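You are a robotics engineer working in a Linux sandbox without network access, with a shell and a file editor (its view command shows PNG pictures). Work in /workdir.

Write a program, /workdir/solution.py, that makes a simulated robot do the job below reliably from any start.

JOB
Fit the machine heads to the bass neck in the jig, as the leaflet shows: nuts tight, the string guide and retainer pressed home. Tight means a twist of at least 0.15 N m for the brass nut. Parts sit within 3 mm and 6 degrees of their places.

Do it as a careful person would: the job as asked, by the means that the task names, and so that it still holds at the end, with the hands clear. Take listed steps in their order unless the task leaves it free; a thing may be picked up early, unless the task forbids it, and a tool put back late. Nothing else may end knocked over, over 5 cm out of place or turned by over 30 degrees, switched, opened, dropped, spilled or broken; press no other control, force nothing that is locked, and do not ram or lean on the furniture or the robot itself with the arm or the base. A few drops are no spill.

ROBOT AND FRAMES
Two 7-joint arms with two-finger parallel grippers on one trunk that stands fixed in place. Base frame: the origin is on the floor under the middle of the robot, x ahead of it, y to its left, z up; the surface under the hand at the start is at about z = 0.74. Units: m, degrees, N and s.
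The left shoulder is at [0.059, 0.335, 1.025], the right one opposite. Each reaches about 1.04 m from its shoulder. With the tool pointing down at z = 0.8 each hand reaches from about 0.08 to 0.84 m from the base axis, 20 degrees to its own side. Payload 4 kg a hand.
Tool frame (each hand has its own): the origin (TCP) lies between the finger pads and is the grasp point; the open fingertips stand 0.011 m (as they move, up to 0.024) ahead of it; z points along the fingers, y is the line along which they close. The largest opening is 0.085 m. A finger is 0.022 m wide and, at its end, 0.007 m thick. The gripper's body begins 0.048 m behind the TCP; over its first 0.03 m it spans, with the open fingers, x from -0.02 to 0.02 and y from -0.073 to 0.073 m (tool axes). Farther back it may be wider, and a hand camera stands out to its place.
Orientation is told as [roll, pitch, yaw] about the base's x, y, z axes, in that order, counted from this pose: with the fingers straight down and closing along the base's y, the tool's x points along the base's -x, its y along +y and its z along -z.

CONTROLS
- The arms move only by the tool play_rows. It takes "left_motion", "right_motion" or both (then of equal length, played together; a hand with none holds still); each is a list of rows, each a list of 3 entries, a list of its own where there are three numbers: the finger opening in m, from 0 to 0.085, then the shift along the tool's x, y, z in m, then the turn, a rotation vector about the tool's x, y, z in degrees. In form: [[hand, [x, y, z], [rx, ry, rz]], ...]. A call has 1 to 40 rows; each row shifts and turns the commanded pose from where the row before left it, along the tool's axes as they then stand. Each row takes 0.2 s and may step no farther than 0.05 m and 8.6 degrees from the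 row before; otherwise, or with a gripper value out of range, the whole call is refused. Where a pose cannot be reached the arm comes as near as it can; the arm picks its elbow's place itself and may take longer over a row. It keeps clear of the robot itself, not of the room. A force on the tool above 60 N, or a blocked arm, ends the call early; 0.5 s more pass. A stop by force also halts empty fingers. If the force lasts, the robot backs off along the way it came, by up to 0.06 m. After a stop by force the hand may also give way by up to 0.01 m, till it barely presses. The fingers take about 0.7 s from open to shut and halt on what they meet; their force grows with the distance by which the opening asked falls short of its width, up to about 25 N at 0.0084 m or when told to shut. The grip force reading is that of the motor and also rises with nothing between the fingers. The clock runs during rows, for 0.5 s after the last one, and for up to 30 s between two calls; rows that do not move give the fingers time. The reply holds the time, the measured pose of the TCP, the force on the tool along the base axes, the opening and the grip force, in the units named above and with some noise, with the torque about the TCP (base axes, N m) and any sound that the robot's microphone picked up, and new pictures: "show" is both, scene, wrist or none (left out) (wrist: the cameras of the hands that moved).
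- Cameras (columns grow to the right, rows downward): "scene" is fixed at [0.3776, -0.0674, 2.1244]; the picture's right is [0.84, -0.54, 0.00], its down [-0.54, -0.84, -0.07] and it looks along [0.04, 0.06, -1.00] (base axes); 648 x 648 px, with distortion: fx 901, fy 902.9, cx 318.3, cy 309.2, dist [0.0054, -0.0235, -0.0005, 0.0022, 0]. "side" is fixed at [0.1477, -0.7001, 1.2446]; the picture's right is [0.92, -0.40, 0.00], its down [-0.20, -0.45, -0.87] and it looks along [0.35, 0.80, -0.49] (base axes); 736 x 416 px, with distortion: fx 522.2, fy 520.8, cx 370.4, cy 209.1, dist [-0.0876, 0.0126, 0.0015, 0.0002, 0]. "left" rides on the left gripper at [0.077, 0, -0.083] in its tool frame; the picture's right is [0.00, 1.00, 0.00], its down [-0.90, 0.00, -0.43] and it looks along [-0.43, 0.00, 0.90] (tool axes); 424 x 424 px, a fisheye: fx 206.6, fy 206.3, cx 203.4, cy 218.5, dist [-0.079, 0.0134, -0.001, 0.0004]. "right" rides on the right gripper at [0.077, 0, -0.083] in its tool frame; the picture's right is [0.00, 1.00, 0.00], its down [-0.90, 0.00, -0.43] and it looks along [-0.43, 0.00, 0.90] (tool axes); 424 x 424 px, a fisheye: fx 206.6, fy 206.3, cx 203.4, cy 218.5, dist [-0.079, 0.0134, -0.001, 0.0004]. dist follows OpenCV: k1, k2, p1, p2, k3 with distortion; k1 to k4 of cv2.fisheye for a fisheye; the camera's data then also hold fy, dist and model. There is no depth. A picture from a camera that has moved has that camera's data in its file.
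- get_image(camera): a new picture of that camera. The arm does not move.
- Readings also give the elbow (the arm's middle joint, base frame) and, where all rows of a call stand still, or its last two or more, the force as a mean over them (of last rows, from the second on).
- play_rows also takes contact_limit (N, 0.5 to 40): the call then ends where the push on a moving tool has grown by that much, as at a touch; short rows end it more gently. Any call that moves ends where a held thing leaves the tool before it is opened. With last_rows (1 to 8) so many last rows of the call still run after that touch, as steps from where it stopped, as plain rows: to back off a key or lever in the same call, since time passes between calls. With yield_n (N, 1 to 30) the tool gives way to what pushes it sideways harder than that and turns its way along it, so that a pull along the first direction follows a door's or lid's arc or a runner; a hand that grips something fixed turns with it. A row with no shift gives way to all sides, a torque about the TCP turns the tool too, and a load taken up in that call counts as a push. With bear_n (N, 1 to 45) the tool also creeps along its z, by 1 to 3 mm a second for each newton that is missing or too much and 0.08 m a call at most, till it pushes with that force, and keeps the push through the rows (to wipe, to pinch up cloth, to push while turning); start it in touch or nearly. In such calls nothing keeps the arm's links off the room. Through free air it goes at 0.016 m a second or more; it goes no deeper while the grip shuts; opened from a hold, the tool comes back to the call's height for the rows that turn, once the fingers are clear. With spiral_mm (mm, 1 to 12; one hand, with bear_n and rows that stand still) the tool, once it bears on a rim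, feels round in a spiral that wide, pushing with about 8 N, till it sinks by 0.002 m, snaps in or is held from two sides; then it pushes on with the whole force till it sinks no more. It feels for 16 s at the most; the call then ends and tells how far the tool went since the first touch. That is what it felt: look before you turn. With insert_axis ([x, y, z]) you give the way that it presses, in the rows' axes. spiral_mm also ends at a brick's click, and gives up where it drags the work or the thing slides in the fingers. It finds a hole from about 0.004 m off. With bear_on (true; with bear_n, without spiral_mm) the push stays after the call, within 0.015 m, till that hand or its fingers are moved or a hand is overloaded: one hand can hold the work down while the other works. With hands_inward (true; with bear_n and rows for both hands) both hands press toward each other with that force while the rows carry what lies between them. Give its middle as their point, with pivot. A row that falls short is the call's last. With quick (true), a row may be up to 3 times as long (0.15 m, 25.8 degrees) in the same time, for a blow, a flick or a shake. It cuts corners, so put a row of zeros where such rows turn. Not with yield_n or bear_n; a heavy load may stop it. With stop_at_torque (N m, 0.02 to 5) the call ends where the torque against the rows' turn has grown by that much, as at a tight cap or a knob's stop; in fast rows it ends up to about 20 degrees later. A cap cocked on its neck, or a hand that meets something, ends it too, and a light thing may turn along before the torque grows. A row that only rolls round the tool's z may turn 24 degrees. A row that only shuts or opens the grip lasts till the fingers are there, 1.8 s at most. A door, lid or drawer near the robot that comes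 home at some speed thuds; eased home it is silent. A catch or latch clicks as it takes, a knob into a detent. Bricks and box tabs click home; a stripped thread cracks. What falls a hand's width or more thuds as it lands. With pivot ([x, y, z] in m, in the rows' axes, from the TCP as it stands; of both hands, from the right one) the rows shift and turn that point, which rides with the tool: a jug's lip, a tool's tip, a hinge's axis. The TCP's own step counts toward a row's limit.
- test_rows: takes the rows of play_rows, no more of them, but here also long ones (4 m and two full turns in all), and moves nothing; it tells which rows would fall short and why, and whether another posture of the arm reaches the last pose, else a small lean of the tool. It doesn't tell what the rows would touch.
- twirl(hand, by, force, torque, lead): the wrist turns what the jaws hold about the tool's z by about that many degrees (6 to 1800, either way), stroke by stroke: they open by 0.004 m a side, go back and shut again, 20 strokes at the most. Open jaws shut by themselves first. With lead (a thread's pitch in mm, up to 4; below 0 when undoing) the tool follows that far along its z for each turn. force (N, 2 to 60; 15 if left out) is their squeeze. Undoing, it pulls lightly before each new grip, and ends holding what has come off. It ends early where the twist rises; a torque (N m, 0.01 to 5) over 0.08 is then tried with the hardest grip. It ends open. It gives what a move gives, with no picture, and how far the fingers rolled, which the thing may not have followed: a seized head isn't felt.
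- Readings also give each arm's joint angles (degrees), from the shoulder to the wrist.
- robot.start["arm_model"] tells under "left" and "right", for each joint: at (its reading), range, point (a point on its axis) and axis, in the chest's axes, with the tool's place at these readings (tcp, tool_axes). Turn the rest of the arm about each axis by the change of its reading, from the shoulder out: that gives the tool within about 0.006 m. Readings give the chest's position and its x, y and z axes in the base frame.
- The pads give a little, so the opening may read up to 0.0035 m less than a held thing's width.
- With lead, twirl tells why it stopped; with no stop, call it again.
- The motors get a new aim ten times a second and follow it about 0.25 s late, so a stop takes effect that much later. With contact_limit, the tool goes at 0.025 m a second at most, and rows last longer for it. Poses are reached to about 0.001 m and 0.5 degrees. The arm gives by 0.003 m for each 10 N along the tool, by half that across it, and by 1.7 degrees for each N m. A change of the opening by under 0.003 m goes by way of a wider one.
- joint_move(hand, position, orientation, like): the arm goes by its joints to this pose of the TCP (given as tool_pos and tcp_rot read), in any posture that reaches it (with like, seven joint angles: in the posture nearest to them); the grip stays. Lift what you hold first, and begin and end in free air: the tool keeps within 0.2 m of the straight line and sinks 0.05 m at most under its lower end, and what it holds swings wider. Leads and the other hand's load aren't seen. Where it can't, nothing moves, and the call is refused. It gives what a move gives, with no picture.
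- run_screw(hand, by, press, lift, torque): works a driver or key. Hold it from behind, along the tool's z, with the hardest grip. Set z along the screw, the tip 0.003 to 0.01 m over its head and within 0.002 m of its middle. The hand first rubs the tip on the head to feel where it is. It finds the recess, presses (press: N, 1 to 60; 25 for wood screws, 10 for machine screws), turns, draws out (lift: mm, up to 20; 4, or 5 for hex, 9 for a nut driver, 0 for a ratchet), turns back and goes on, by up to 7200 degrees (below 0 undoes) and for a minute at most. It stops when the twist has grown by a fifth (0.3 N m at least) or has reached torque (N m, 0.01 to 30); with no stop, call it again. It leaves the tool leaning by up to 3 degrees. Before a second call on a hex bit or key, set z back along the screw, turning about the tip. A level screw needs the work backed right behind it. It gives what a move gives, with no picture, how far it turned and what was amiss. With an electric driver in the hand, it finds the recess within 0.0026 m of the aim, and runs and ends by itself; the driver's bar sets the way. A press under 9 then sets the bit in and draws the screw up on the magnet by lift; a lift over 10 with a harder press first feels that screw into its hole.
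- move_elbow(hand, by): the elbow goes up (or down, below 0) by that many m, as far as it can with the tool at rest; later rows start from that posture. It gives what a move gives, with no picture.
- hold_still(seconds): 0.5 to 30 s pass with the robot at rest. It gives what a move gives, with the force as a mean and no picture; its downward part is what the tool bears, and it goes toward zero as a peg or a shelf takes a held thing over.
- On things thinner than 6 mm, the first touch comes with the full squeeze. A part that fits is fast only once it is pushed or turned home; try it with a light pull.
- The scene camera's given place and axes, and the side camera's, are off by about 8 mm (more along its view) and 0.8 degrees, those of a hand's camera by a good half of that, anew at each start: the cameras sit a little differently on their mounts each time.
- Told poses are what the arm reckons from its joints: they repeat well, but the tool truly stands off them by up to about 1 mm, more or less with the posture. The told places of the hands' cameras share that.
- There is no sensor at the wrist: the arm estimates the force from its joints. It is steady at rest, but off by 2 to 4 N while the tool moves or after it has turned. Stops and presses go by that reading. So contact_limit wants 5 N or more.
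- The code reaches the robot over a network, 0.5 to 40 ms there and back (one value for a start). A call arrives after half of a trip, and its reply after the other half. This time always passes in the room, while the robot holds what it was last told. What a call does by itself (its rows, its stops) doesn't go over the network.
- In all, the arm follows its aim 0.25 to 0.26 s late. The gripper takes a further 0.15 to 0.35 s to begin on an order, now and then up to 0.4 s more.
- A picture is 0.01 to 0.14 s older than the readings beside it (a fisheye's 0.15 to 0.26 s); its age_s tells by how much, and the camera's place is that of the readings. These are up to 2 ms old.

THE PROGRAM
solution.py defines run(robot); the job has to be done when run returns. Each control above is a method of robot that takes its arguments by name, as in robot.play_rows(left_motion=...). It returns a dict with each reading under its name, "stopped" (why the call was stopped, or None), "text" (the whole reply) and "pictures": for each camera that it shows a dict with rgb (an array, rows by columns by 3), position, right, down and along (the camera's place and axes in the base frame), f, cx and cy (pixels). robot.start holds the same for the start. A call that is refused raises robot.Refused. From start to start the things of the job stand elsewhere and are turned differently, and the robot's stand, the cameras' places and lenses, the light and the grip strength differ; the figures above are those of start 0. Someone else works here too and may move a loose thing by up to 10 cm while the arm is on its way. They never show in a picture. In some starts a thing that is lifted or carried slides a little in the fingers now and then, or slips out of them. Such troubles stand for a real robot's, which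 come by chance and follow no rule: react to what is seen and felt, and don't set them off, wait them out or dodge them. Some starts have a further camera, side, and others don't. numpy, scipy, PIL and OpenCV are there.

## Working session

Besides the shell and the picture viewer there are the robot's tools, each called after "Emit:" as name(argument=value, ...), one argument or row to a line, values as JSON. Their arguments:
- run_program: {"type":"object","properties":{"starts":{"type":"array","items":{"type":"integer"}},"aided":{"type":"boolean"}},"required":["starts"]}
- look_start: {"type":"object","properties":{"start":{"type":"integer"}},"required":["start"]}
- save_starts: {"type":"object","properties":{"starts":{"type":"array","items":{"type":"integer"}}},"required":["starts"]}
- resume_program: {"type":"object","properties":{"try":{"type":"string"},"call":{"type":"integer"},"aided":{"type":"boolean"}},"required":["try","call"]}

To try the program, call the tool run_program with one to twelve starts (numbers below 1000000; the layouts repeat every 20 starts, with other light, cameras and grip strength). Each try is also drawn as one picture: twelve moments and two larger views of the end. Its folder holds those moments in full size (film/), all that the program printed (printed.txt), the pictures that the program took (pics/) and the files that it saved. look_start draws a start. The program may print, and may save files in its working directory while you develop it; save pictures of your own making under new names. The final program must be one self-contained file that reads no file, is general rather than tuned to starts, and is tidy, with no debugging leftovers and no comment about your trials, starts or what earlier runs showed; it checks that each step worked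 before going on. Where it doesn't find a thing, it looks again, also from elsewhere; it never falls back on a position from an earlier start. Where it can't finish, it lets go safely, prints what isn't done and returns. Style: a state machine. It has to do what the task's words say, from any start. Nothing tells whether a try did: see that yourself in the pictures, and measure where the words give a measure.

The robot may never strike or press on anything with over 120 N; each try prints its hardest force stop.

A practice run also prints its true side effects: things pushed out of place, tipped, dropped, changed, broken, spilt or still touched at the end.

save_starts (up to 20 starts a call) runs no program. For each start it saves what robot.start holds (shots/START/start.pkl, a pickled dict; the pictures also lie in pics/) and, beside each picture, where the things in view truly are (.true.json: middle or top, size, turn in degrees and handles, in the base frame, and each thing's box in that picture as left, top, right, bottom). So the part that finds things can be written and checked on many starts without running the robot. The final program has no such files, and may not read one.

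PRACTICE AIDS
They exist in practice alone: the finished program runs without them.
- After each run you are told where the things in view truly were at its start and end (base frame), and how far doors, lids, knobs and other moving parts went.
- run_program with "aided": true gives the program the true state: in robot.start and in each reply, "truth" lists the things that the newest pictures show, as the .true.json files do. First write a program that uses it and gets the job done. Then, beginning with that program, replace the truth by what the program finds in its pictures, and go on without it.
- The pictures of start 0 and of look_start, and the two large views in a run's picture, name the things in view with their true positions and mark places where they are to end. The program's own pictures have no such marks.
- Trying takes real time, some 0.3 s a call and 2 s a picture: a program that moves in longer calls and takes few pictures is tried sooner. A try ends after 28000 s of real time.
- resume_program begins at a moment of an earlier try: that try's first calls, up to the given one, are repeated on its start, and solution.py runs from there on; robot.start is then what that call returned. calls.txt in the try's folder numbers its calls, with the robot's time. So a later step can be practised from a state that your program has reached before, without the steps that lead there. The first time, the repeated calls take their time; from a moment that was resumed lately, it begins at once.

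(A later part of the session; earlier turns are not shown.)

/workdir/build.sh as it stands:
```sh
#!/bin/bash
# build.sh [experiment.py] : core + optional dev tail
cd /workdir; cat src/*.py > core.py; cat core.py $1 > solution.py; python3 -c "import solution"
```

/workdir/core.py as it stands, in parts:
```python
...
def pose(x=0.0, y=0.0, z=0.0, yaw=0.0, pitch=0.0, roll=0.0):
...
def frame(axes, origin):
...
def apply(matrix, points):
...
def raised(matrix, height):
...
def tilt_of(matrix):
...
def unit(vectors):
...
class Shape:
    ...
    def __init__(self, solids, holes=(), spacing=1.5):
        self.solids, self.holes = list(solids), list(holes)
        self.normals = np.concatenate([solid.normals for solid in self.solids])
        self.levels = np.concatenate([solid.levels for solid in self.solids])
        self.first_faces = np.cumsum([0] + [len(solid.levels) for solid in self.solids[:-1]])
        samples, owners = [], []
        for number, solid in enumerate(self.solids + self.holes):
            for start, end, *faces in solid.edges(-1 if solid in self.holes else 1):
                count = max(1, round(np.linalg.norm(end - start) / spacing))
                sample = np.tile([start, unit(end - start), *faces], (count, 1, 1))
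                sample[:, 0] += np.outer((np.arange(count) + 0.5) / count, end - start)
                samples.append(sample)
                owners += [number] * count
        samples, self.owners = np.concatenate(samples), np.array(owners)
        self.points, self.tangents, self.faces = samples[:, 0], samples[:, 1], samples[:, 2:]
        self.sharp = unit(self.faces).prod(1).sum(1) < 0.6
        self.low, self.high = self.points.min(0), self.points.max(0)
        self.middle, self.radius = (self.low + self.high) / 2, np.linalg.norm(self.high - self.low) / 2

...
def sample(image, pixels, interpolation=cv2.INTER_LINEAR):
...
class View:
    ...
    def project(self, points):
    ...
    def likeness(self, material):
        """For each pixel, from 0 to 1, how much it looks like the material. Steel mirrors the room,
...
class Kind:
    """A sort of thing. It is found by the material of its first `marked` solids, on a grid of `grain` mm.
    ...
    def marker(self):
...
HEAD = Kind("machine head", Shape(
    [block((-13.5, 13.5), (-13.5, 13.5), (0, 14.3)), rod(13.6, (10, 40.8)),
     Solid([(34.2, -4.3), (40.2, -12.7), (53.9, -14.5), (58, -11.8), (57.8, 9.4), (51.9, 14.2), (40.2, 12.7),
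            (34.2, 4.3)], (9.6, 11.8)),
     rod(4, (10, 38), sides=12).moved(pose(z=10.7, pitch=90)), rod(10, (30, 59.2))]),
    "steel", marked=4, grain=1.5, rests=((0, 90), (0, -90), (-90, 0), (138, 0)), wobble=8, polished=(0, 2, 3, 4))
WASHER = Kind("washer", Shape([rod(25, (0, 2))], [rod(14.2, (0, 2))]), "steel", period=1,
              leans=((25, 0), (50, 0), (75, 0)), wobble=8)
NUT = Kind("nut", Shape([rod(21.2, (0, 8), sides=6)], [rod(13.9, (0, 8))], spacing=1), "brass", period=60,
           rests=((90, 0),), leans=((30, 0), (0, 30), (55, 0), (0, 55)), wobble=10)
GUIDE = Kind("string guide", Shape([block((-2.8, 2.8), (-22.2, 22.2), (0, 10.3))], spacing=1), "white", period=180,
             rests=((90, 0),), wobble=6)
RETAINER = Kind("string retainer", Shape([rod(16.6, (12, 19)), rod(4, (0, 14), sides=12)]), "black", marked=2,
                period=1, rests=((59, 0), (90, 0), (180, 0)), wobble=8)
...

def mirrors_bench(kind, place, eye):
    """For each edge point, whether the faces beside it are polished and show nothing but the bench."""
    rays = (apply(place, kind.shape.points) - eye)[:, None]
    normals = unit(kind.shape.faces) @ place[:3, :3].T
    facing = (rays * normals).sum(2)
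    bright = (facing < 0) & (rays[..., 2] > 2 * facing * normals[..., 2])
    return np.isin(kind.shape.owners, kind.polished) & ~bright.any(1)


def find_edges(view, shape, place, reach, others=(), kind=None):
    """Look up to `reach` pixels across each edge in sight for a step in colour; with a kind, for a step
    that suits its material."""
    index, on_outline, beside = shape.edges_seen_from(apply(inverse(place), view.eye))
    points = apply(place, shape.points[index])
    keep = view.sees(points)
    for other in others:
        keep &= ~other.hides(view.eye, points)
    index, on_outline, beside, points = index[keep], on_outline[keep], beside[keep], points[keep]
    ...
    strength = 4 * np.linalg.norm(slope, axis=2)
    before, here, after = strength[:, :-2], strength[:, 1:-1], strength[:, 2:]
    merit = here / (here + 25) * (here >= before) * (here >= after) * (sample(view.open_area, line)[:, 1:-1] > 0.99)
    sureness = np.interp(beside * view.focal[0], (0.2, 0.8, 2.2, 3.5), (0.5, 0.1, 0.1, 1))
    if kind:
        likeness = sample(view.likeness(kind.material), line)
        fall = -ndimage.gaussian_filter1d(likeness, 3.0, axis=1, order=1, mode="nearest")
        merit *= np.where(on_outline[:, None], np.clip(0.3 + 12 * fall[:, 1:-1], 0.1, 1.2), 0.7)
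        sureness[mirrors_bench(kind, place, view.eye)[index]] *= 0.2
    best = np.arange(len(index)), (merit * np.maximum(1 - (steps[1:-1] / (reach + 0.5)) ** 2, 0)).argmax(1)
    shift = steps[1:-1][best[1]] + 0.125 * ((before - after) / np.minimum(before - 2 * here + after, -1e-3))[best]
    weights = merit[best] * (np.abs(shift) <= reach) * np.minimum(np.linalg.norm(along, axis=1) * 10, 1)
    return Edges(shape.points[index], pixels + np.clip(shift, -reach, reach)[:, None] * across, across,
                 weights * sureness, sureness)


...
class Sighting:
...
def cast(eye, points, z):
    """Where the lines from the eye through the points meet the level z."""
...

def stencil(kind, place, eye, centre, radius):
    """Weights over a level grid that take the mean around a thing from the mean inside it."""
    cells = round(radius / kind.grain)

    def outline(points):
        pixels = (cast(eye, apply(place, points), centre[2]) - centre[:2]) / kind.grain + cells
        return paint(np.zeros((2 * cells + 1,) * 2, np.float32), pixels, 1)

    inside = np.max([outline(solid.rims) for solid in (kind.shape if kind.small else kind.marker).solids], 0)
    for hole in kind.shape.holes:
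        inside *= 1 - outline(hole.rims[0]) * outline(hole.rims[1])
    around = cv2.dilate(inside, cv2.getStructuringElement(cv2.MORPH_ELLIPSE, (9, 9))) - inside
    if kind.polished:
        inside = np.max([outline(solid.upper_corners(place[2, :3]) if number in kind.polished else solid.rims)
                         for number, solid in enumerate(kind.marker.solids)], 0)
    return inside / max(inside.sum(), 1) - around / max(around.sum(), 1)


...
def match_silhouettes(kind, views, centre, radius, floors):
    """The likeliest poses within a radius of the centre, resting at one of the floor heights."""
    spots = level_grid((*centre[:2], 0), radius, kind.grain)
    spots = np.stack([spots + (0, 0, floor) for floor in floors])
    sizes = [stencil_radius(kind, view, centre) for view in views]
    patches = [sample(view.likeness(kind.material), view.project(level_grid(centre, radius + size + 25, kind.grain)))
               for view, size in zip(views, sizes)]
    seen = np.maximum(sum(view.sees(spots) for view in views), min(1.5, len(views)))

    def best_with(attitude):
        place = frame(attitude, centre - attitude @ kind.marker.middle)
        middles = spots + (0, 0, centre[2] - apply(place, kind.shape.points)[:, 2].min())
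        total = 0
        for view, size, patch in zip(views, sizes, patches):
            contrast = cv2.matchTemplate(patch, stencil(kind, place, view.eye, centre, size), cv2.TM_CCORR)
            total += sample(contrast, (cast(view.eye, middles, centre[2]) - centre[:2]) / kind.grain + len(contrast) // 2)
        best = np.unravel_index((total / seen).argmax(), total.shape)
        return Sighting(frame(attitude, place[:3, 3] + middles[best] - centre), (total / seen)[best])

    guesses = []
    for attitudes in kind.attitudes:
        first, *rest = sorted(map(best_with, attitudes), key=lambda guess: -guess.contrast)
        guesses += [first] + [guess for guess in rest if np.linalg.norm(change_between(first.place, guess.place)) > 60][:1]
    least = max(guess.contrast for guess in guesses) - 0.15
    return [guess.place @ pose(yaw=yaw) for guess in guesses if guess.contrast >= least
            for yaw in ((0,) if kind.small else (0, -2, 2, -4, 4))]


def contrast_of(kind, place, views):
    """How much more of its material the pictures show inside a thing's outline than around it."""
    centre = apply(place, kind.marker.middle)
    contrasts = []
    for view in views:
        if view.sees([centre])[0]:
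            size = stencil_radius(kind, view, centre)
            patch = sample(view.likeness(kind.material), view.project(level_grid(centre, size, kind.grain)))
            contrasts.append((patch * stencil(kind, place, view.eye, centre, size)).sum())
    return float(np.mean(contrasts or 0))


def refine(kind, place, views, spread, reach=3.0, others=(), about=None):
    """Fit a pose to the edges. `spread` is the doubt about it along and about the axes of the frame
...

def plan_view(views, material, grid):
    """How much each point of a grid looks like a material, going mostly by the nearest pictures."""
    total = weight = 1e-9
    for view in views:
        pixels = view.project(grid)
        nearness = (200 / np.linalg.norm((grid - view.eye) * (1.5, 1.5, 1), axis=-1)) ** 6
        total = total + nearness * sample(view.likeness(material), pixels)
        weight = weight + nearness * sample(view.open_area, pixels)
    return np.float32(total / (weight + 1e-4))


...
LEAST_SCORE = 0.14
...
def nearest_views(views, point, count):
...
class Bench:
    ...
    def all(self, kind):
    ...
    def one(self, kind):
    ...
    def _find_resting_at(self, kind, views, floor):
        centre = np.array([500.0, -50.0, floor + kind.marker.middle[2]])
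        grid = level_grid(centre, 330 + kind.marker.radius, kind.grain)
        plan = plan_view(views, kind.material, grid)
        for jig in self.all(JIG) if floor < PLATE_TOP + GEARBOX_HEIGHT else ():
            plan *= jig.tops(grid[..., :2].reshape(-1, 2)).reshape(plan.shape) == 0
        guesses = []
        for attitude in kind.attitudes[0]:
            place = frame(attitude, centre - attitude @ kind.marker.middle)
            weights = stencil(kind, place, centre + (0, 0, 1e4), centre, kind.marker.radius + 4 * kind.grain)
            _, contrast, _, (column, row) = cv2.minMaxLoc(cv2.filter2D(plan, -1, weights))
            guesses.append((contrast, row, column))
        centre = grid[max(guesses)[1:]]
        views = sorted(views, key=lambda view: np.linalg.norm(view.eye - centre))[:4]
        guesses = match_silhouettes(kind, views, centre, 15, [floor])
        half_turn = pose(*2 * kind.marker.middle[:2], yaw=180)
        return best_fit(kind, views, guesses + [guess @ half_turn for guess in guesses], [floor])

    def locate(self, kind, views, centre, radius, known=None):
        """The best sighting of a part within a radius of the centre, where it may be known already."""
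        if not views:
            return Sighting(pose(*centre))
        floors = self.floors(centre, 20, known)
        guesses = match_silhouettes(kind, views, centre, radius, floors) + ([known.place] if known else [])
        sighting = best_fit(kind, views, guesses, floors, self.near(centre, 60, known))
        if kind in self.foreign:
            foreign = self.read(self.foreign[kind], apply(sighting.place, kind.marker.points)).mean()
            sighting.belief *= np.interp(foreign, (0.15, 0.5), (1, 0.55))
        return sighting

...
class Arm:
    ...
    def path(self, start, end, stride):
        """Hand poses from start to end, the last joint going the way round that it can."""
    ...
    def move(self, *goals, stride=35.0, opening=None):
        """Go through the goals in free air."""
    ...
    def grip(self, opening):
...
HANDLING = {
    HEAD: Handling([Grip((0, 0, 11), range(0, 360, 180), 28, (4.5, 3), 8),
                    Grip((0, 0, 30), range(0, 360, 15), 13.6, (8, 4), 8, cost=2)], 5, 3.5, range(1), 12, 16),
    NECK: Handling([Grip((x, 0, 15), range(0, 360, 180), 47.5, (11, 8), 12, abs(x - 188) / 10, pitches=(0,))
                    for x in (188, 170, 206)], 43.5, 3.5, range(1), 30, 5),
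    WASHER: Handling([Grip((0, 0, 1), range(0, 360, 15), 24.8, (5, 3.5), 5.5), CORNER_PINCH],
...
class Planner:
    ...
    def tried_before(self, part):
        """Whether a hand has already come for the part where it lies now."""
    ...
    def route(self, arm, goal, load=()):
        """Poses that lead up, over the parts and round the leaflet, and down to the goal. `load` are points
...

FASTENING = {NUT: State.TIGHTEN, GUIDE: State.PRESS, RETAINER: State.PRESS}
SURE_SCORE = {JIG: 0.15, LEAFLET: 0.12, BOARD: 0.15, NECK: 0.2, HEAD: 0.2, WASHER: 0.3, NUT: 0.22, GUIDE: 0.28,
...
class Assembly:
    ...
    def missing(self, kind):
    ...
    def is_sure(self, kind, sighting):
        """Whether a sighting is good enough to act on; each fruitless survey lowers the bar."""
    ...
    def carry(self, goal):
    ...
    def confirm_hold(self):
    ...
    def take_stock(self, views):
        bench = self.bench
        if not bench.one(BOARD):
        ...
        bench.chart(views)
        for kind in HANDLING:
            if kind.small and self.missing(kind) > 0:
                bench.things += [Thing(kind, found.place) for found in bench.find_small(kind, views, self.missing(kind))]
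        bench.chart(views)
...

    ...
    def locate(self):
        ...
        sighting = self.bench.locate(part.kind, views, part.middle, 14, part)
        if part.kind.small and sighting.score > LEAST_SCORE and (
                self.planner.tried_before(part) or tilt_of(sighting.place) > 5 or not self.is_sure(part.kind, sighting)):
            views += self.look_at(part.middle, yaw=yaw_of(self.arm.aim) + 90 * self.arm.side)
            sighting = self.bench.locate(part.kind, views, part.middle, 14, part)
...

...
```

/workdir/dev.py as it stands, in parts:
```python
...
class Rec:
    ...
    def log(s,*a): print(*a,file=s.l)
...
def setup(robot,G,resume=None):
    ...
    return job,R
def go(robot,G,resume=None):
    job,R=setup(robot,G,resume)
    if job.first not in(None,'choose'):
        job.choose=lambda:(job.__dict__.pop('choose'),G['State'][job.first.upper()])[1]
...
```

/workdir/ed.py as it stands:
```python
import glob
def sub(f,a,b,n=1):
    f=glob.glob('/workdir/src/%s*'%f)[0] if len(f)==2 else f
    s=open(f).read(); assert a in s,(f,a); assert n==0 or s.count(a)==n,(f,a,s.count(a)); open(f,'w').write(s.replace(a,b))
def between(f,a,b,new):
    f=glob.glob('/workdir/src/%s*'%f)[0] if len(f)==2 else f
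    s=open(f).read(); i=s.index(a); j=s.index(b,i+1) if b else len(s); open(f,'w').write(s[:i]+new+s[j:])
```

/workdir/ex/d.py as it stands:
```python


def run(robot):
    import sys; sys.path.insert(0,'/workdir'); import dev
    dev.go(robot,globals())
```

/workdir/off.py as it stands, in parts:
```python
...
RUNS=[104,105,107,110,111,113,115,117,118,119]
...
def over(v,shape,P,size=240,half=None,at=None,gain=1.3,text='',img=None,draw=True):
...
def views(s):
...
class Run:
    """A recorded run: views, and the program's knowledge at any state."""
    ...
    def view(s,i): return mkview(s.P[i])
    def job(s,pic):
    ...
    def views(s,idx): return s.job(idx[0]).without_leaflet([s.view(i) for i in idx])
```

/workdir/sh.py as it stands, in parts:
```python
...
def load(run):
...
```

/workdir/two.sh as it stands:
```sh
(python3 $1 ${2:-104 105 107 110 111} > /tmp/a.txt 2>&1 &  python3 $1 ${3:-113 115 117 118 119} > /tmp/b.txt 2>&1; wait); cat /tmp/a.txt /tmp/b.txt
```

View /workdir/v/a.png

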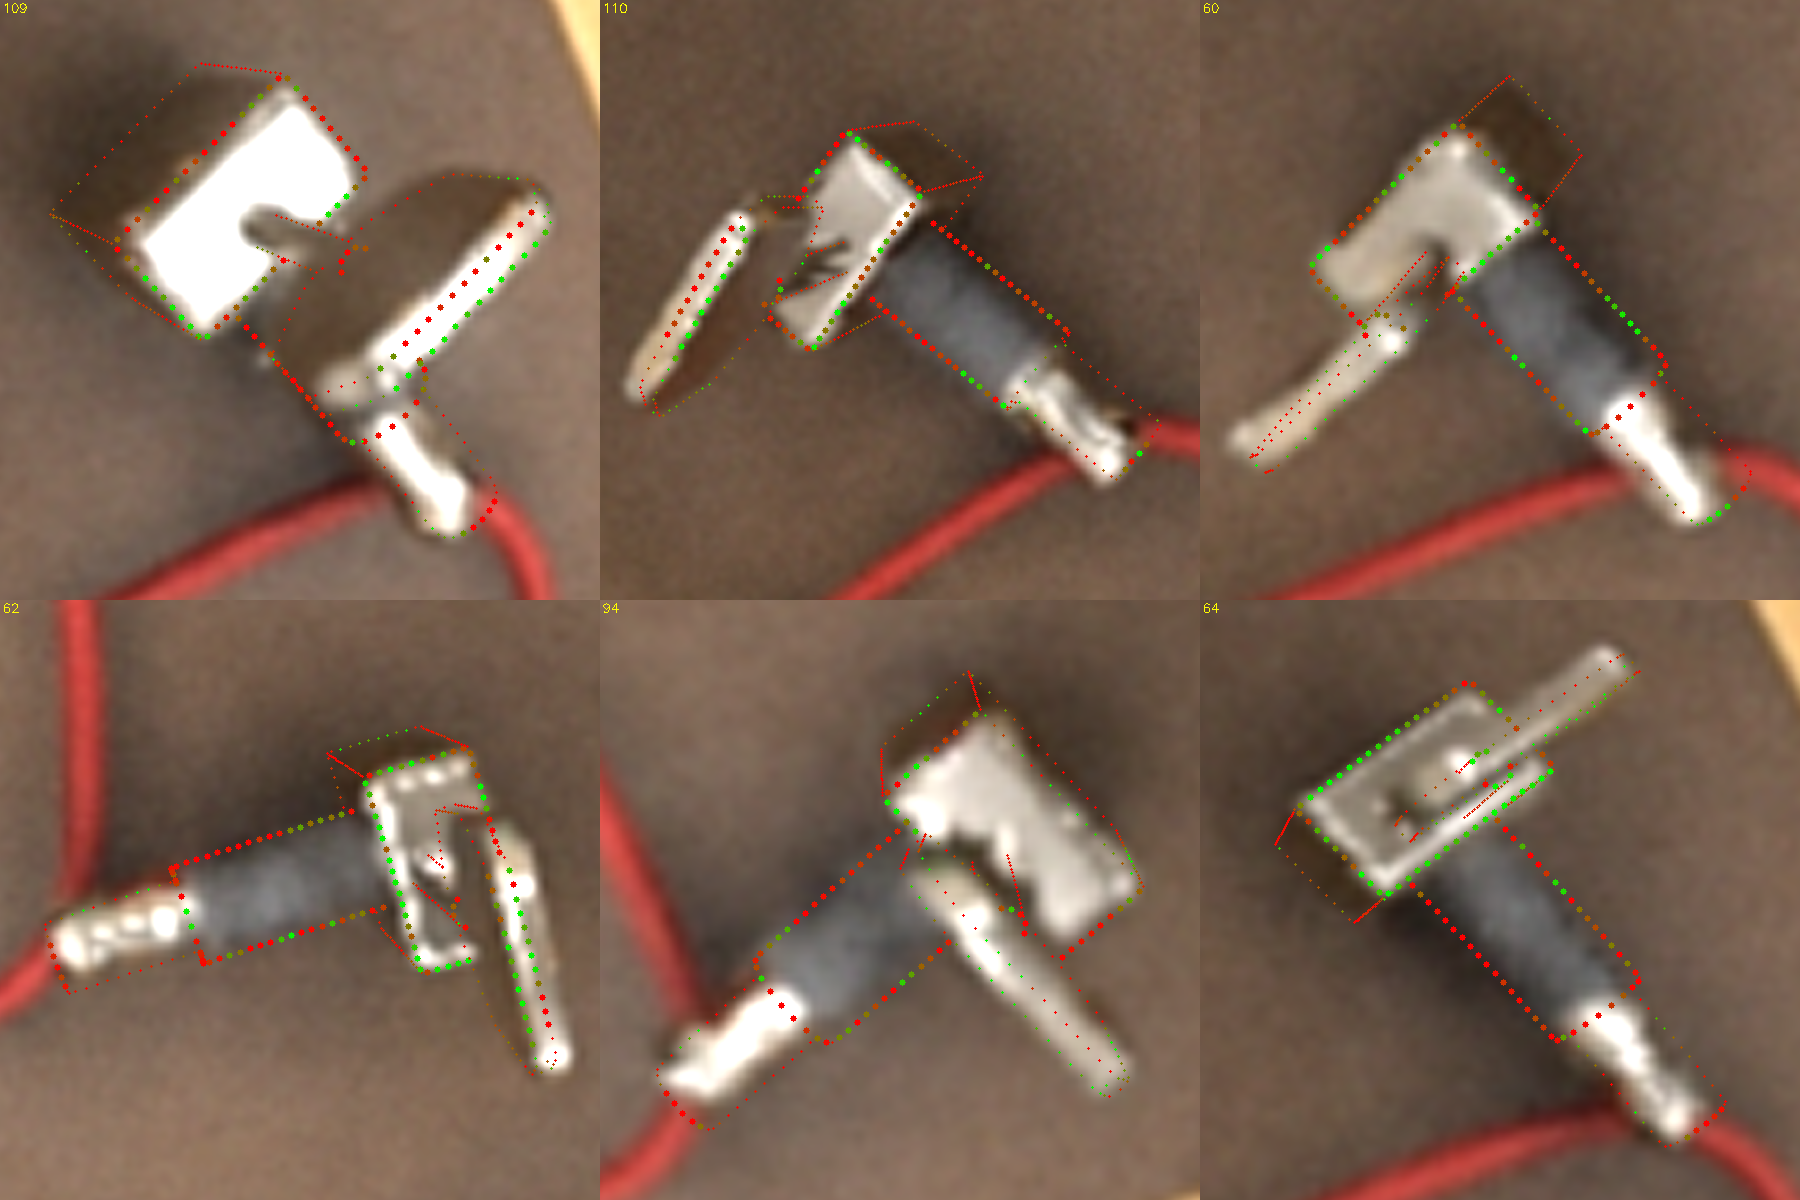

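```bash
cd /workdir && cat > /tmp/e.py <<'E'
from ed import *
sub('15','''        samples, owners = [], []
        for number, solid in enumerate(self.solids + self.holes):
''','''        samples = []
        for solid in self.solids + self.holes:
''')
sub('15','''                owners += [number] * count
        samples, self.owners = np.concatenate(samples), np.array(owners)
''','''        samples = np.concatenate(samples)
''')
between('30','def mirrors_bench','def find_edges','''def mirrors_bench(shape, place, eye):
    """For each edge point of a polished shape, whether the faces beside it show nothing but the bench."""
    rays = (apply(place, shape.points) - eye)[:, None]
    normals = unit(shape.faces) @ place[:3, :3].T
    facing = (rays * normals).sum(2)
    return ((facing > 0) | (rays[..., 2] < 2 * facing * normals[..., 2])).all(1)


''')
sub('30','''        sureness[mirrors_bench(kind, place, view.eye)[index]] *= 0.2
''','''    if kind and kind.polished:
        sureness[mirrors_bench(shape, place, view.eye)[index]] *= 0.2
''')
sub('25','polished=(0, 2, 3, 4)','polished=(0, 2, 3)')
sub('25','(9.6, 11.8)','(7.9, 11.8)')
sub('25','z=10.7','z=9.9')
E
python3 - < /tmp/e.py; ./build.sh ex/d.py; python3 z1.py 2>&1 | grep -v Gimbal; cat t7.py; cat t3.py
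```

```text
  sighting = self.locate(kind, close, centre, 0.65 * kind.marker.radius + 3)
   blob [324. 378.  10.] 4 [326. 359.  14. -90.  -0.  20.] 0.15=0.43*0.34*1.00 <<<
range(60, 64) [(array([326., 359.,  14., -90.,  -0.,  20.]), np.float64(0.15))] [0.]
   blob [318. 375.  10.] 3 [326. 358.  13. -72. -90.   0.] 0.27=0.55*0.50*1.00 <<<
   blob [540. 120.  10.] 4 [509. 115.  12.  -0.  -0.   0.] 0.36=0.62*0.58*1.00 
   blob [ 618. -228.   10.] 4 [ 608. -184.   10.   -0.   -0.  -90.] 0.10=0.38*0.27*1.00 
range(64, 79) [(array([326., 358.,  13., -72., -90.,   0.]), np.float64(0.27))] [0.]
   blob [318. 381.  10.] 1 [326. 358.  13. -77. -90.   0.] 0.31=0.61*0.51*1.00 <<<
   blob [537. 120.  10.] 4 [509. 115.  12.   0.  -0.   0.] 0.42=0.69*0.61*1.00 
range(79, 94) [(array([326., 358.,  13., -77., -90.,   0.]), np.float64(0.31))] [0.]
   blob [318. 378.  10.] 3 [327. 358.  14. -74. -90.   0.] 0.32=0.63*0.50*1.00 <<<
range(94, 109) [(array([327., 358.,  14., -74., -90.,   0.]), np.float64(0.32))] [0.]
   blob [321. 378.  10.] 2 [326. 359.  13. -74. -90.   0.] 0.27=0.57*0.46*1.00 <<<
range(109, 111) [(array([326., 359.,  13., -74., -90.,   0.]), np.float64(0.27))] [0.]
from t3 import *
for s in map(int,sys.argv[1:]):
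    print(s,end=''); B,V=build(s,True); print('\n    close',end='')
    for tag in dict.fromkeys(v.tag for v in V if len(v.tag.split())==3):
        vs=[v for v in V if v.tag==tag]; K=[k for k in NAMES if tag.split()[0] in k.name][0]; xy=np.array(tag.split()[1:],float)
        t=min(truth_of(vs[-1],NAMES[K]),key=lambda t:np.linalg.norm(tpose(t)[:2,3]-xy)); th=min(B.all(K),key=lambda x:apart(x.place,tpose(t)))
        if apart(th.place,tpose(t))>40: th=Thing(K,at_height(tpose(t)@pose(yaw=-90)@pose(-22*(K is HEAD)),0)); B.things.append(th)
        f=B.locate(K,vs,th.middle,14,th); e=cen(K,f.place)-tpose(t)[:3,3]; th.place=f.place
        print(' %s %.2f'%(tag[0],f.score)+('' if np.linalg.norm(e)<1.5 and abs(tilt_of(f.place)-t['tilt'])<4 else '(e%s t%.0f/%d)'%(e.round().astype(int),tilt_of(f.place),t['tilt'])),end='')
    print(); pickle.dump([(t.kind.name,t.place) for t in B.things],open('v/world%d.pkl'%(s%20),'wb'))
from off import *
import sys
NAMES={HEAD:'machine',WASHER:'washer',NUT:'nut',GUIDE:'guide',RETAINER:'retainer'}
def cen(K,P): return apply(P,(22,0,29.7) if K is HEAD else (0,0,10) if K is RETAINER else K.shape.middle)
def build(s,verbose=False):
    V,J=views(s); vs=[v for v in V if v.tag in('survey','calib','over')]; B=Bench(); B.things.append(Thing(JIG,J))
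    B.things.append(Thing(LEAFLET,B.find_large(LEAFLET,V[:3]).place)); [v.leave_out(B.one(LEAFLET)) for v in vs]
    for K,fl in((BOARD,(0,)),(NECK,(0,22))): B.things.append(Thing(K,B.find_large(K,vs).place))
    b=B.one(BOARD); b.place=max((b.place,b.place@pose(yaw=180)),key=lambda p:sum(contrast_of(WASHER,p@r,vs) for r in RIBS))
    B.things.append(Thing(CRADLE,pose(*B.one(NECK).place[:2,3],0,yaw_of(B.one(NECK).place))))
    [v.leave_out(B.one(LEAFLET)) for v in vs]; B.chart(vs); T={tuple(t['centre']):t for v in vs for t in v.p['truth']}
    for K,n in((HEAD,4),(WASHER,4),(NUT,4),(GUIDE,1),(RETAINER,1)):
        t0=time.time(); F=B.find_small(K,vs,n+verbose); o=[]
        for f in F:
            t=min([t for t in T.values() if NAMES[K] in t['name']],key=lambda t:np.linalg.norm(tpose(t)[:3,3]-cen(K,f.place))); e=np.linalg.norm(tpose(t)[:3,3]-cen(K,f.place))
            o.append('%.2f'%f.score+('' if e<2 and abs(tilt_of(f.place)-t['tilt'])<5 else '(e%.0f t%.0f/%d)'%(e,tilt_of(f.place),t['tilt'])))
        if verbose: print(' ',NAMES[K][:4],*o,'%.0fs'%(time.time()-t0),end='')
        B.things+=[Thing(K,f.place) for f in F[:n]]
    B.chart(vs); return B,V
if __name__=='__main__':
    for s in map(int,sys.argv[1:]): print(s,end=''); build(s,True); print()
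```

```bash
cd /workdir && cat > z2.py <<'E'
from off import *
R=Run('19_103'); j=R.job(64)
P=pose(326.36,358.47,13.5,-72.2,-90,0)
ims=[]
V=R.views([60,61,62,63])
for v in V:
    s=refine(HEAD,P,[v],(0,)*6,2); print(s.contrast,s.match)
    ims.append(over(v,HEAD.shape,P,300,img=np.dstack([v.likeness('steel')*200]*3)))
ims+=[over(v,HEAD.shape,P,300) for v in V]
R=Run('19_109'); j=R.job(50)
for i in (48,49,50,55):
    v,=R.views([i]); ims.append(over(v,GUIDE.shape,j.part.place,300,gain=1,draw=False))
cv2.imwrite('v/a.png',np.vstack([np.hstack(ims[k:k+4]) for k in (0,4,8)]))
E
python3 z2.py
```

```text
0.7861914038658142 0.4597655193280973
0.4343200623989105 0.4957126822586938
0.64197838306427 0.48358118924903387
0.43653586506843567 0.46551293596170346
```

View /workdir/v/a.png

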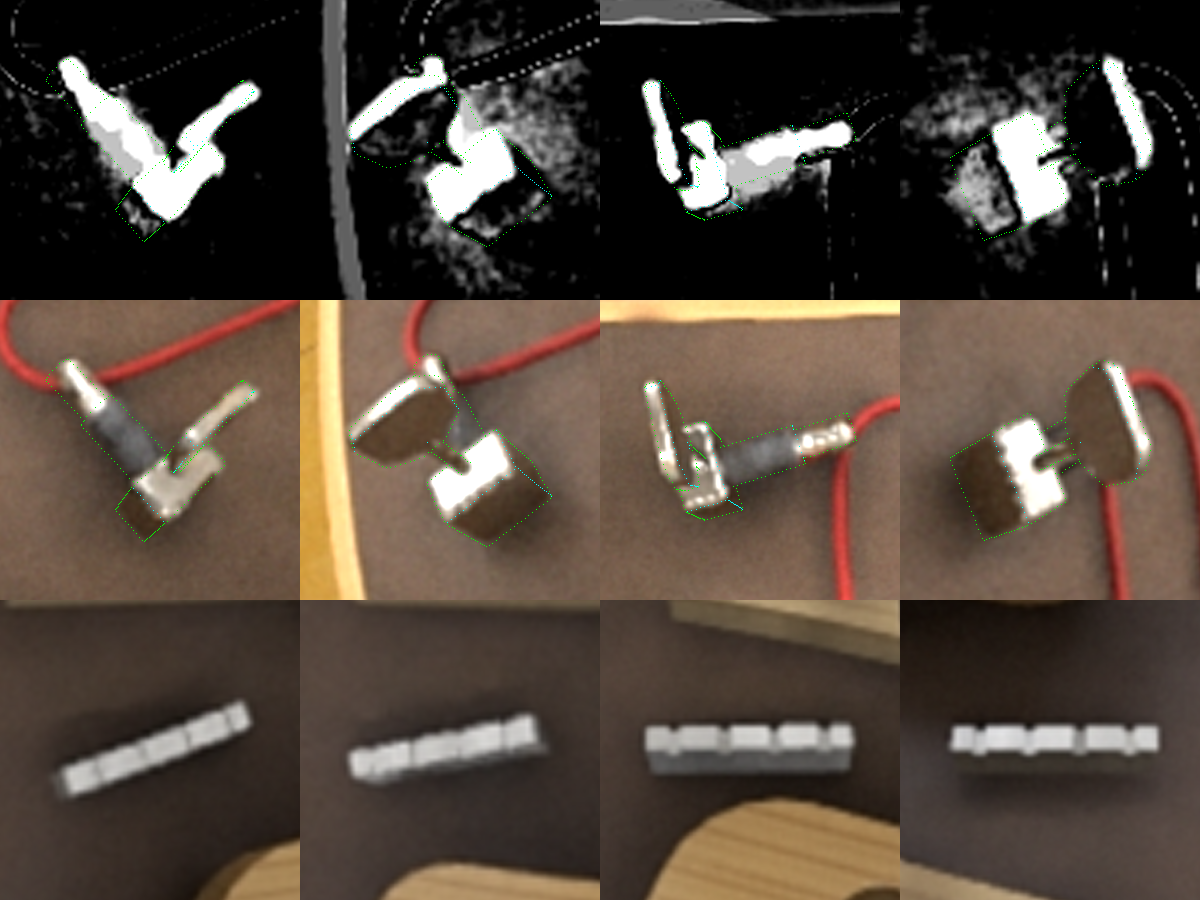

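```bash
cd /workdir && cat > /tmp/e.py <<'E'
from ed import *
sub('35','''def stencil(kind, place, eye, centre, radius):
    """Weights over a level grid that take the mean around a thing from the mean inside it."""
    cells = round(radius / kind.grain)

    def outline(points):
        pixels = (cast(eye, apply(place, points), centre[2]) - centre[:2]) / kind.grain + cells
''','''def stencil(kind, place, eye, level, radius):
    """Weights over a level grid that take the mean around a thing from the mean inside it."""
    cells = round(radius / kind.grain)
    middle = cast(eye, apply(place, kind.marker.middle), level)

    def outline(points):
        pixels = (cast(eye, apply(place, points), level) - middle) / kind.grain + cells
''')
between('35','    def best_with(attitude):','    guesses = []\n','''    def best_with(attitude):
        resting = frame(attitude, -attitude @ kind.marker.middle)
        resting = raised(resting, -apply(resting, kind.shape.points)[:, 2].min())
        middles = spots + apply(resting, kind.marker.middle)
        place = pose(*centre[:2], min(floors, key=lambda floor: abs(floor + 5 - centre[2]))) @ resting
        total = 0
        for view, size, patch in zip(views, sizes, patches):
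            contrast = cv2.matchTemplate(patch, stencil(kind, place, view.eye, centre[2], size), cv2.TM_CCORR)
            cells = (cast(view.eye, middles, centre[2]) - centre[:2]) / kind.grain + len(contrast) // 2
            total += sample(contrast, cells) / seen
        best = np.unravel_index(total.argmax(), total.shape)
        return Sighting(pose(*spots[best]) @ resting, total[best])

''')
sub('35','stencil(kind, place, view.eye, centre, size)).sum()','stencil(kind, place, view.eye, centre[2], size)).sum()')
sub('40','centre + (0, 0, 1e4), centre, kind','centre + (0, 0, 1e4), centre[2], kind')
E
python3 - < /tmp/e.py; ./build.sh ex/d.py; python3 z1.py 2>&1 | grep -v Gimbal
cat > z2.py <<'E'
from off import *
def notch(place,v):
    pts=np.array([[[ (x,y+d,9.8) for x in (-1.5,0,1.5)] for y in (-16.5,-5.5,5.5,16.5)] for d in (0,-3,3)],float)
    b=sample(v.rgb.sum(2),v.project(apply(place,pts))).mean((1,2))
    return 1-b[0]/b[1:].mean()
def prof(place,v):
    ys=np.arange(-22,22.1,0.5); pts=np.array([[(x,y,10.3) for x in (-1.5,0,1.5)] for y in ys]); b=sample(v.rgb.sum(2),v.project(apply(place,pts))).mean(1); return b/np.median(b)
PR=[]
for s in RUNS:
    V,J=views(s); vs=[v for v in V if v.tag.startswith('guide')]
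    W=pickle.load(open('v/world%d.pkl'%(s%20),'rb')); P=[p for n,p in W if 'guide' in n][0]
    sv=nearest_views([v for v in V if v.tag=='survey'],P[:3,3],3)
    print(s,[round(notch(P,v),2) for v in vs],[round(notch(P@pose(z=10.3,pitch=180),v),2) for v in vs],[round(notch(P,v),2) for v in sv]); PR+=[prof(P,v) for v in vs]
for r in ('19_102','19_109','18_101'):
    R=Run(r)
    for a,b in zip(R.S,R.S[1:]):
        if a['state'] in('locate','check','pick') and b['part'] is not None and 'guide' in b['things'][b['part']][0] and b['pic']>a['pic']:
            P=b['things'][b['part']][1]; vs=R.views(list(range(a['pic'],b['pic']))); print(r,a['state'],[round(notch(P,v),2) for v in vs],[round(notch(P@pose(z=10.3,pitch=180),v),2) for v in vs])
print(np.c_[np.arange(-22,22.1,0.5),np.mean(PR,0)][::2].T)
E
python3 z2.py | sed 's/np.float[0-9]*//g'
```

```text
  sighting = self.locate(kind, close, centre, 0.65 * kind.marker.radius + 3)
   blob [324. 378.  10.] 4 [326. 358.  14. -75. -90.   0.] 0.29=0.59*0.50*1.00 <<<
range(60, 64) [(array([326., 358.,  14., -75., -90.,   0.]), np.float64(0.29))] [0.]
   blob [318. 375.  10.] 3 [326. 358.  13. -72. -90.   0.] 0.27=0.55*0.50*1.00 <<<
   blob [540. 120.  10.] 4 [509. 115.  12.  -0.  -0.   0.] 0.36=0.62*0.58*1.00 
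range(64, 79) [(array([326., 358.,  13., -72., -90.,   0.]), np.float64(0.27))] [0.]
   blob [318. 381.  10.] 1 [325. 358.  13. -75. -90.   0.] 0.30=0.59*0.51*1.00 <<<
   blob [537. 120.  10.] 4 [509. 115.  12.   0.  -0.   0.] 0.42=0.69*0.61*1.00 
range(79, 94) [(array([325., 358.,  13., -75., -90.,   0.]), np.float64(0.3))] [0.]
   blob [318. 378.  10.] 3 [327. 358.  14. -74. -90.   0.] 0.32=0.63*0.50*1.00 <<<
range(94, 109) [(array([327., 358.,  14., -74., -90.,   0.]), np.float64(0.32))] [0.]
   blob [321. 378.  10.] 2 [327. 359.  13. -74. -90.   0.] 0.27=0.57*0.46*1.00 <<<
range(109, 111) [(array([327., 359.,  13., -74., -90.,   0.]), np.float64(0.27))] [0.]
104 [(0.05), (0.13)] [(-0.05), (0.11)] [(0.01), (0.06)]
105 [(0.09), (0.29)] [(-0.02), (0.23)] [(0.02), (0.11), (0.02)]
107 [(0.05), (0.13)] [(-0.03), (0.04)] [(0.08), (0.07)]
110 [(0.0), (0.0)] [(0.0), (0.0)] [(-0.08), (-0.04), (-0.08)]
111 [(0.03), (0.11)] [(-0.01), (-0.03)] [(0.05), (0.06), (0.06)]
113 [(0.09)] [(0.0)] [(-0.02)]
115 [(0.01), (0.13)] [(-0.06), (0.02)] [(-0.01)]
117 [(0.08), (0.3)] [(-0.01), (0.28)] [(0.01), (0.06)]
118 [(0.04), (0.2)] [(-0.01), (-0.13)] [(0.11)]
119 [(0.04), (0.04)] [(0.01), (0.03)] [(0.03), (0.05), (0.12)]
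19_102 locate [(0.04), (0.07)] [(-0.05), (-0.03)]
19_102 pick [(0.2)] [(-0.12)]
19_102 check [(0.25), (0.27)] [(-0.04), (0.03)]
19_102 check [(0.24), (0.51)] [(0.06), (-0.12)]
19_109 locate [(0.06), (0.03)] [(-0.05), (-0.01)]
19_109 pick [(0.19)] [(-0.03)]
19_109 locate [(0.06), (0.04), (0.01), (0.02)] [(-0.04), (-0.05), (-0.03), (-0.07)]
19_109 pick [(0.18)] [(-0.24)]
19_109 locate [(0.04), (0.05)] [(-0.04), (0.01)]
19_109 pick [(0.18)] [(-0.1)]
19_109 check [(0.15), (0.15)] [(0.03), (0.06)]
19_109 check [(0.48), (0.07)] [(-0.12), (0.08)]
[[-22.   -21.   -20.   -19.   -18.   -17.   -16.   -15.   -14.   -13.   -12.   -11.   -10.    -9.    -8.    -7.    -6.    -5.    -4.    -3.    -2.    -1.     0.     1.     2.     3.     4.     5.     6.     7.     8.
    9.    10.    11.    12.    13.    14.    15.    16.    17.    18.    19.    20.    21.    22.  ]
 [  0.77   0.96   1.02   1.01   0.96   0.92   0.93   0.98   1.     1.01   1.01   1.02   1.02   1.02   1.01   0.95   0.9    0.91   0.97   1.02   1.03   1.03   1.04   1.04   1.03   1.02   0.96   0.92   0.95   1.     1.02
    1.03   1.03   1.03   1.03   1.03   1.01   0.94   0.91   0.94   0.99   1.01   1.02   1.     0.84]]
```

```bash
cd /workdir && cat > /tmp/e.py <<'E'
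from ed import *
sub('25','''RETAINER = Kind(''','''NOTCHES = np.array(list(product((-1.5, 0, 1.5), (-16.5, -5.5, 5.5, 16.5), (9.6,))))
RETAINER = Kind(''')
sub('35','''def plan_view(''','''def notches_shown(place, views):
    """Of the two poses of the guide that have the same outline, the one with its notches where the
    pictures show dark gaps; in doubt the upright one."""
    def darkness(guess):
        gaps, *teeth = [sum(sample(view.rgb, view.project(apply(guess, NOTCHES + (0, shift, 0)))).sum() for view in views)
                        for shift in (0, -3, 3)]
        return 0.04 * guess[2, 2] - gaps / (np.mean(teeth) + 1)

    return max(place, place @ pose(z=GUIDE.shape.high[2], pitch=180), key=darkness)


def plan_view(''')
sub('40','''        if kind in self.foreign:
''','''        if kind is GUIDE:
            sighting.place = notches_shown(sighting.place, views)
        if kind in self.foreign:
''')
E
python3 - < /tmp/e.py; ./build.sh ex/d.py; time sh two.sh t7.py 2>&1 | grep -v Gimbal
```

```text
104  mach 0.53 0.47 0.43 0.42 0.15(e194 t90/0) 36s  wash 0.63 0.63 0.60 0.58 0.57(e273 t69/0) 9s  nut 0.56 0.43 0.39 0.26 5s  guid 0.40 3s  reta 0.51 0.18(e913 t0/0) 12s
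    close r 0.52 n 0.64 n 0.46 n 0.52 w 0.69 n 0.57 h 0.48 h 0.42 h 0.39 h 0.41 g 0.55
105  mach 0.51 0.48 0.48 0.39 28s  wash 0.50 0.48 0.41 0.40 0.27(e538 t52/0) 9s  nut 0.50 0.46 0.45 0.35 6s  guid 0.49 3s  reta 0.38 0.19(e708 t59/0) 10s
    close r 0.50 n 0.59 n 0.67 n 0.51 w 0.68 n 0.63 h 0.44 h 0.47 h 0.46 h 0.47 g 0.61
107  mach 0.47 0.44 0.44 0.43 34s  wash 0.58 0.48 0.48 0.48 0.45(e298 t72/0) 8s  nut 0.47(e3 t0/0) 0.38 0.37(e3 t56/34) 0.28(e1 t43/35) 4s  guid 0.37 2s  reta 0.41 0.19(e851 t0/0) 11s
    close r 0.48 n 0.43 n 0.48 n 0.36(e[-1  0 -5] t0/34) w 0.67 n 0.36(e[ 0  0 -2] t56/54) h 0.44 h 0.50 h 0.43 h 0.40 g 0.60
110  mach 0.54 0.49 0.45 0.40 35s  wash 0.63(e323 t80/0) 0.62 0.59 0.55 0.50 5s  nut 0.57 0.43 0.38 0.37 4s  guid 0.34(e2 t21/0) 0.15(e285 t90/0) 3s  reta 0.56 0.17(e863 t0/0) 10s
    close r 0.64 n 0.65 n 0.61 n 0.46 n 0.61 w 0.72 h 0.41 h 0.40 h 0.41 h 0.19(e[-2 -2  0] t0/0) g 0.16(e[15 11  0] t0/0)
111  mach 0.52 0.45 0.40 0.26 36s  wash 0.63 0.59 0.58 0.57 0.42(e262 t76/0) 6s  nut 0.62 0.55 0.42 0.42 5s  guid 0.66 4s  reta 0.44 0.21(e762 t94/0) 14s
    close r 0.62 n 0.60 n 0.47 n 0.61 n 0.60 w 0.63 h 0.41 h 0.44 h 0.48 h 0.49 g 0.64
113  mach 0.49 0.45 0.43 0.40 27s  wash 0.55 0.45 0.44 0.34 0.25(e497 t72/0) 7s  nut 0.59(e3 t0/0) 0.42 0.36 0.33 4s  guid 0.36 2s  reta 0.37 0.18(e698 t59/0) 8s
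    close r 0.50 n 0.50 n 0.52 w 0.38(e[ 2 -1  0] t0/0) n 0.55 n 0.62 h 0.48 h 0.41 h 0.46 h 0.45 g 0.59
115  mach 0.49 0.49 0.46 0.45 32s  wash 0.70 0.69 0.66 0.53 0.22(e249 t81/0) 9s  nut 0.56 0.50 0.43 0.41 5s  guid 0.22(e4 t90/0) 2s  reta 0.57 0.19(e804 t0/0) 12s
    close r 0.70 n 0.60 n 0.57 w 0.68 n 0.59 n 0.58 h 0.49 h 0.45 h 0.42 h 0.42 g 0.53
117  mach 0.52 0.43 0.43 0.31 30s  wash 0.74 0.68 0.64 0.62(e3 t41/0) 0.17(e565 t50/0) 9s  nut 0.48 0.43 0.39 0.37 3s  guid 0.35 3s  reta 0.56 13s
    close r 0.53 n 0.64 n 0.55 n 0.50(e[ 2 -1  0] t0/0) w 0.71 n 0.44 h 0.40 h 0.33 h 0.41 h 0.35 g 0.65
118  mach 0.39 0.38 0.36 0.36 30s  wash 0.62 0.61 0.57 0.48 0.14(e539 t76/0) 6s  nut 0.40(e2 t59/53) 0.39 0.31 0.30 3s  guid 0.34 3s  reta 0.39(e2 t2/0) 0.25(e700 t90/0) 12s
    close r 0.56 n 0.59(e[0 2 0] t0/0) n 0.56 n 0.43 n 0.57(e[1 2 0] t0/0) h 0.47 w 0.71(e[0 2 0] t0/0) h 0.39 h 0.36 h 0.40 g 0.68
119  mach 0.55 0.48 0.47 0.36 26s  wash 0.52(e271 t85/0) 0.52 0.51 0.51 0.50 9s  nut 0.54 0.43 0.43 0.38 5s  guid 0.48 4s  reta 0.41 0.17(e506 t59/0) 12s
    close r 0.64 n 0.59 n 0.43 n 0.53 w 0.73 n 0.52 h 0.42 h 0.38 h 0.50 h 0.44 g 0.63
real	6m18.487s
user	12m3.737s
sys	0m10.733s
```

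```bash
cd /workdir && cat > /tmp/e.py <<'E'
from ed import *
sub('70','''        for kind in HANDLING:
            if kind.small and self.missing(kind) > 0:
''','''        for kind in SMALL_KINDS:
            if self.missing(kind) > 0:
''')
sub('70','''        for kind in HANDLING:
            if kind.small and not self.missing(kind) and''','''        for kind in SMALL_KINDS:
            if not self.missing(kind) and''')
sub('70','''FASTENING = ''','''SMALL_KINDS = (HEAD, GUIDE, WASHER, NUT, RETAINER)
FASTENING = ''')
sub('70','''        if part.kind.small and sighting.score > LEAST_SCORE and (
                self.planner.tried_before(part) or tilt_of(sighting.place) > 5 or not self.is_sure(part.kind, sighting)):
''','''        tilted = max(tilt_of(sighting.place), tilt_of(part.place)) > 5
        hard = tilted or self.planner.tried_before(part) or not self.is_sure(part.kind, sighting)
        if hard and part.kind.small and sighting.score > LEAST_SCORE:
''')
sub('t3.py','(HEAD,4),(WASHER,4),(NUT,4),(GUIDE,1)','(HEAD,4),(GUIDE,1),(WASHER,4),(NUT,4)')
sub('dev.py','''def go(robot,G,resume=None):
    job,R=setup(robot,G,resume)
''','''def go(robot,G,resume=None,drops=None,until=None):
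    """drops: {seat number: share of the carry at which the fingers open}"""
    job,R=setup(robot,G,resume)
    drops=dict(drops or{}); carry=job.carry
    def dropping(goal):
        n=job.seats.index(job.seat)
        if n in drops and job.part.kind is job.seat.kind:
            a=job.arm; load=G['apply'](G['inverse'](job.grasp),job.part.kind.shape.points); r=job.planner.route(a,goal,[load]); p=a.path(r[0],r[-2],10)
            a.move(r[0],p[int(drops.pop(n)*(len(p)-1))]); w=a.asked_opening; R.log('SAY TEST DROP'); a.grip(w+25); a.grip(w); job.confirm_hold()
        carry(goal)
    job.carry=dropping
    if until is not None: job.seats[until].tries=99
''')
E
python3 - < /tmp/e.py; ./build.sh ex/d.py; python3 carries.py 19; cat smoke.py | head -70
```

```text
019_102 he he he he nu~ nu~ ne wa wa wa wa nu nu nu nu gu re
019_103 he heDROP he he(-1.0,4°) heDROP
019_108 he heDROP he he ne~ ne~ ne~
019_109 he he he gu~ he ne(-5.5,2°) wa wa wa wa nu nu nu nu gu
"""Kinematic mock with the vision stubbed out: exercises planner and state machine on the true layouts."""
from off import *
import sys,core
from tr import truth
class Mock:
    class Refused(Exception): pass
    def __init__(s,k):
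        s.start=pickle.load(open(f'/workdir/shots/{k}/start.pkl','rb')); s.r=dict(s.start); s.r['stopped']=None; s.n=s.np=0; s.bad=set()
    def play_rows(s,**k):
        s.n+=1
        for h in('left','right'):
            if h+'_motion' not in k: continue
            A=[a for a in s.job.arms if a.name==h][0]
            ro,pi,ya=s.r[h+'_tcp_rot']; H=pose(*np.multiply(s.r[h+'_tool_pos'],1000),ya,pi,ro)
            for w,d,t in k[h+'_motion']:
                assert np.linalg.norm(d)<=.05 and np.linalg.norm(t)<=(24.001 if abs(t[0])+abs(t[1])<1e-6 else 8.6) and 0<=w<=.085,(w,d,t)
                H=H@frame(turn(TOOL_AXES@t),TOOL_AXES@d*1000); s.r['clock']+=.2
                if A.strain(raised(H,-740))==np.inf: s.bad.add((h[0],s.job.st)+tuple((np.array(A.posture(raised(H,-740)))//[1000,1000,1000]).astype(int))[:0]); s.worst=A.posture(raised(H,-740))
            if s.job.grasp is not None and A is s.job.arm: w=max(w,s.job.move.pick.width/1000)
            s.r['clock']+=.5; s.r[h+'_tool_pos']=list(H[:3,3]/1000); s.r[h+'_tcp_rot']=list(Rotation.from_matrix(H[:3,:3]).as_euler('xyz',degrees=True)); s.r[h+'_grip_width']=w
            s.r[h+'_joint angles']=[0]*6+[180-A.posture(raised(H,-740))[2]]
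        return {**s.r,'pictures':{}}
    def get_image(s,camera): s.np+=1; return {**s.r,'pictures':{camera:s.start['pictures'][camera]}}
    def move_elbow(s,**k): return {**s.r,'pictures':{}}
def world(k):
    T=truth(k); jx,jy=pickle.load(open('v/jigs.pkl','rb'))[k]; out=[Thing(JIG,pose(jx,jy,0,-90))]
    W=np.array(sorted([tpose(t)[:3,3] for t in T if t['name']=='washer'],key=lambda p:p[1])); d=W[-1]-W[0]
    out+=[Thing(BOARD,pose(*W.mean(0)[:2],0,np.degrees(np.arctan2(d[1],d[0])))@pose(-39,21.5)),Thing(LEAFLET,pose(jx+168,jy-{3:90,16:90}.get(k,190)))]
    for t in T:
        P=tpose(t); n=t['name']
        if 'machine' in n: out.append(Thing(HEAD,at_height(P@pose(yaw=-90)@pose(-22),0)))
        if 'bass' in n: N=P@pose(*-NECK.shape.middle); out+=[Thing(NECK,at_height(N,22)),Thing(CRADLE,at_height(N,0))]
        for K in(WASHER,NUT,GUIDE,RETAINER):
            if n.endswith(K.name): out.append(Thing(K,at_height(P,round(t['foot_top_z'][0]*1000-740))))
    if os.path.exists('v/world%d.pkl'%k):
        K={k.name:k for k in vars(core).values() if isinstance(k,Kind)}; out=[Thing(K[n],p) for n,p in pickle.load(open('v/world%d.pkl'%k,'rb'))]
    return out
class Dry(Assembly):
    st=''
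    def orient(s): s.bench.things=world(s.k); s.bench.top=np.uint8((abs(PLAN[...,0]-s.bench.one(JIG).place[0,3]-60)<300)&(abs(PLAN[...,1]-s.bench.one(JIG).place[1,3]+90)<400)); [setattr(a,'calibrated',True) for a in s.arms]; return State.SURVEY
    def take_stock(s,v): pass
    def refit(s,*a): return True
    def without_leaflet(s,v): return v
    def locate(s): s.st='loc'; assert s.look_at(s.part.middle); return State.PLAN
    def plan(s):
        s.seat.tries+=s.setbacks_in_a_row*9+3*any('no room' in o for o in s.out); t=time.time(); n=s.st=s.part.kind.name.split()[-1][:3]; r=super().plan(); m=s.move; t=time.time()-t
        s.out.append('%s%s%s%.0f'%(n[0] if n!='nec' else 'N','*'*s.clearing,m.pick.arm.name[0].upper(),m.cost)+('(%.0fs)'%t)*(t>5)); return r
    def search(s):
        if s.part.kind.small: s.part.place=pose(*s.part.middle[:2],0,yaw_of(s.part.place))
        return State.CHOOSE
    def sight_in_seat(s,v): assert v; return Sighting(s.place_of(s.seat),1,1)
    def tighten(s):
        arm,st=s.planner.work_pose(s.arms,raised(s.place_of(s.seat),24),17,STROKE); s.use(arm); s.out.append('t%s%.0f'%(arm.name[0].upper(),max(arm.strain(st@pose(yaw=-a)) for a in range(0,241,20)))); s.seat.fastened=True; return State.CHECK
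if __name__=='__main__':
  for k in map(int,sys.argv[1:]):
    m=Mock(k); j=m.job=Dry(m); j.k=k; j.out=[]; core.print=lambda t:j.out.append('['+t[:30]+']'); j.run(); print(k,*j.out,'%ds %dc %dp'%(m.r['clock'],m.n,m.np),m.bad or '',np.round(m.worst) if m.bad else '')
```

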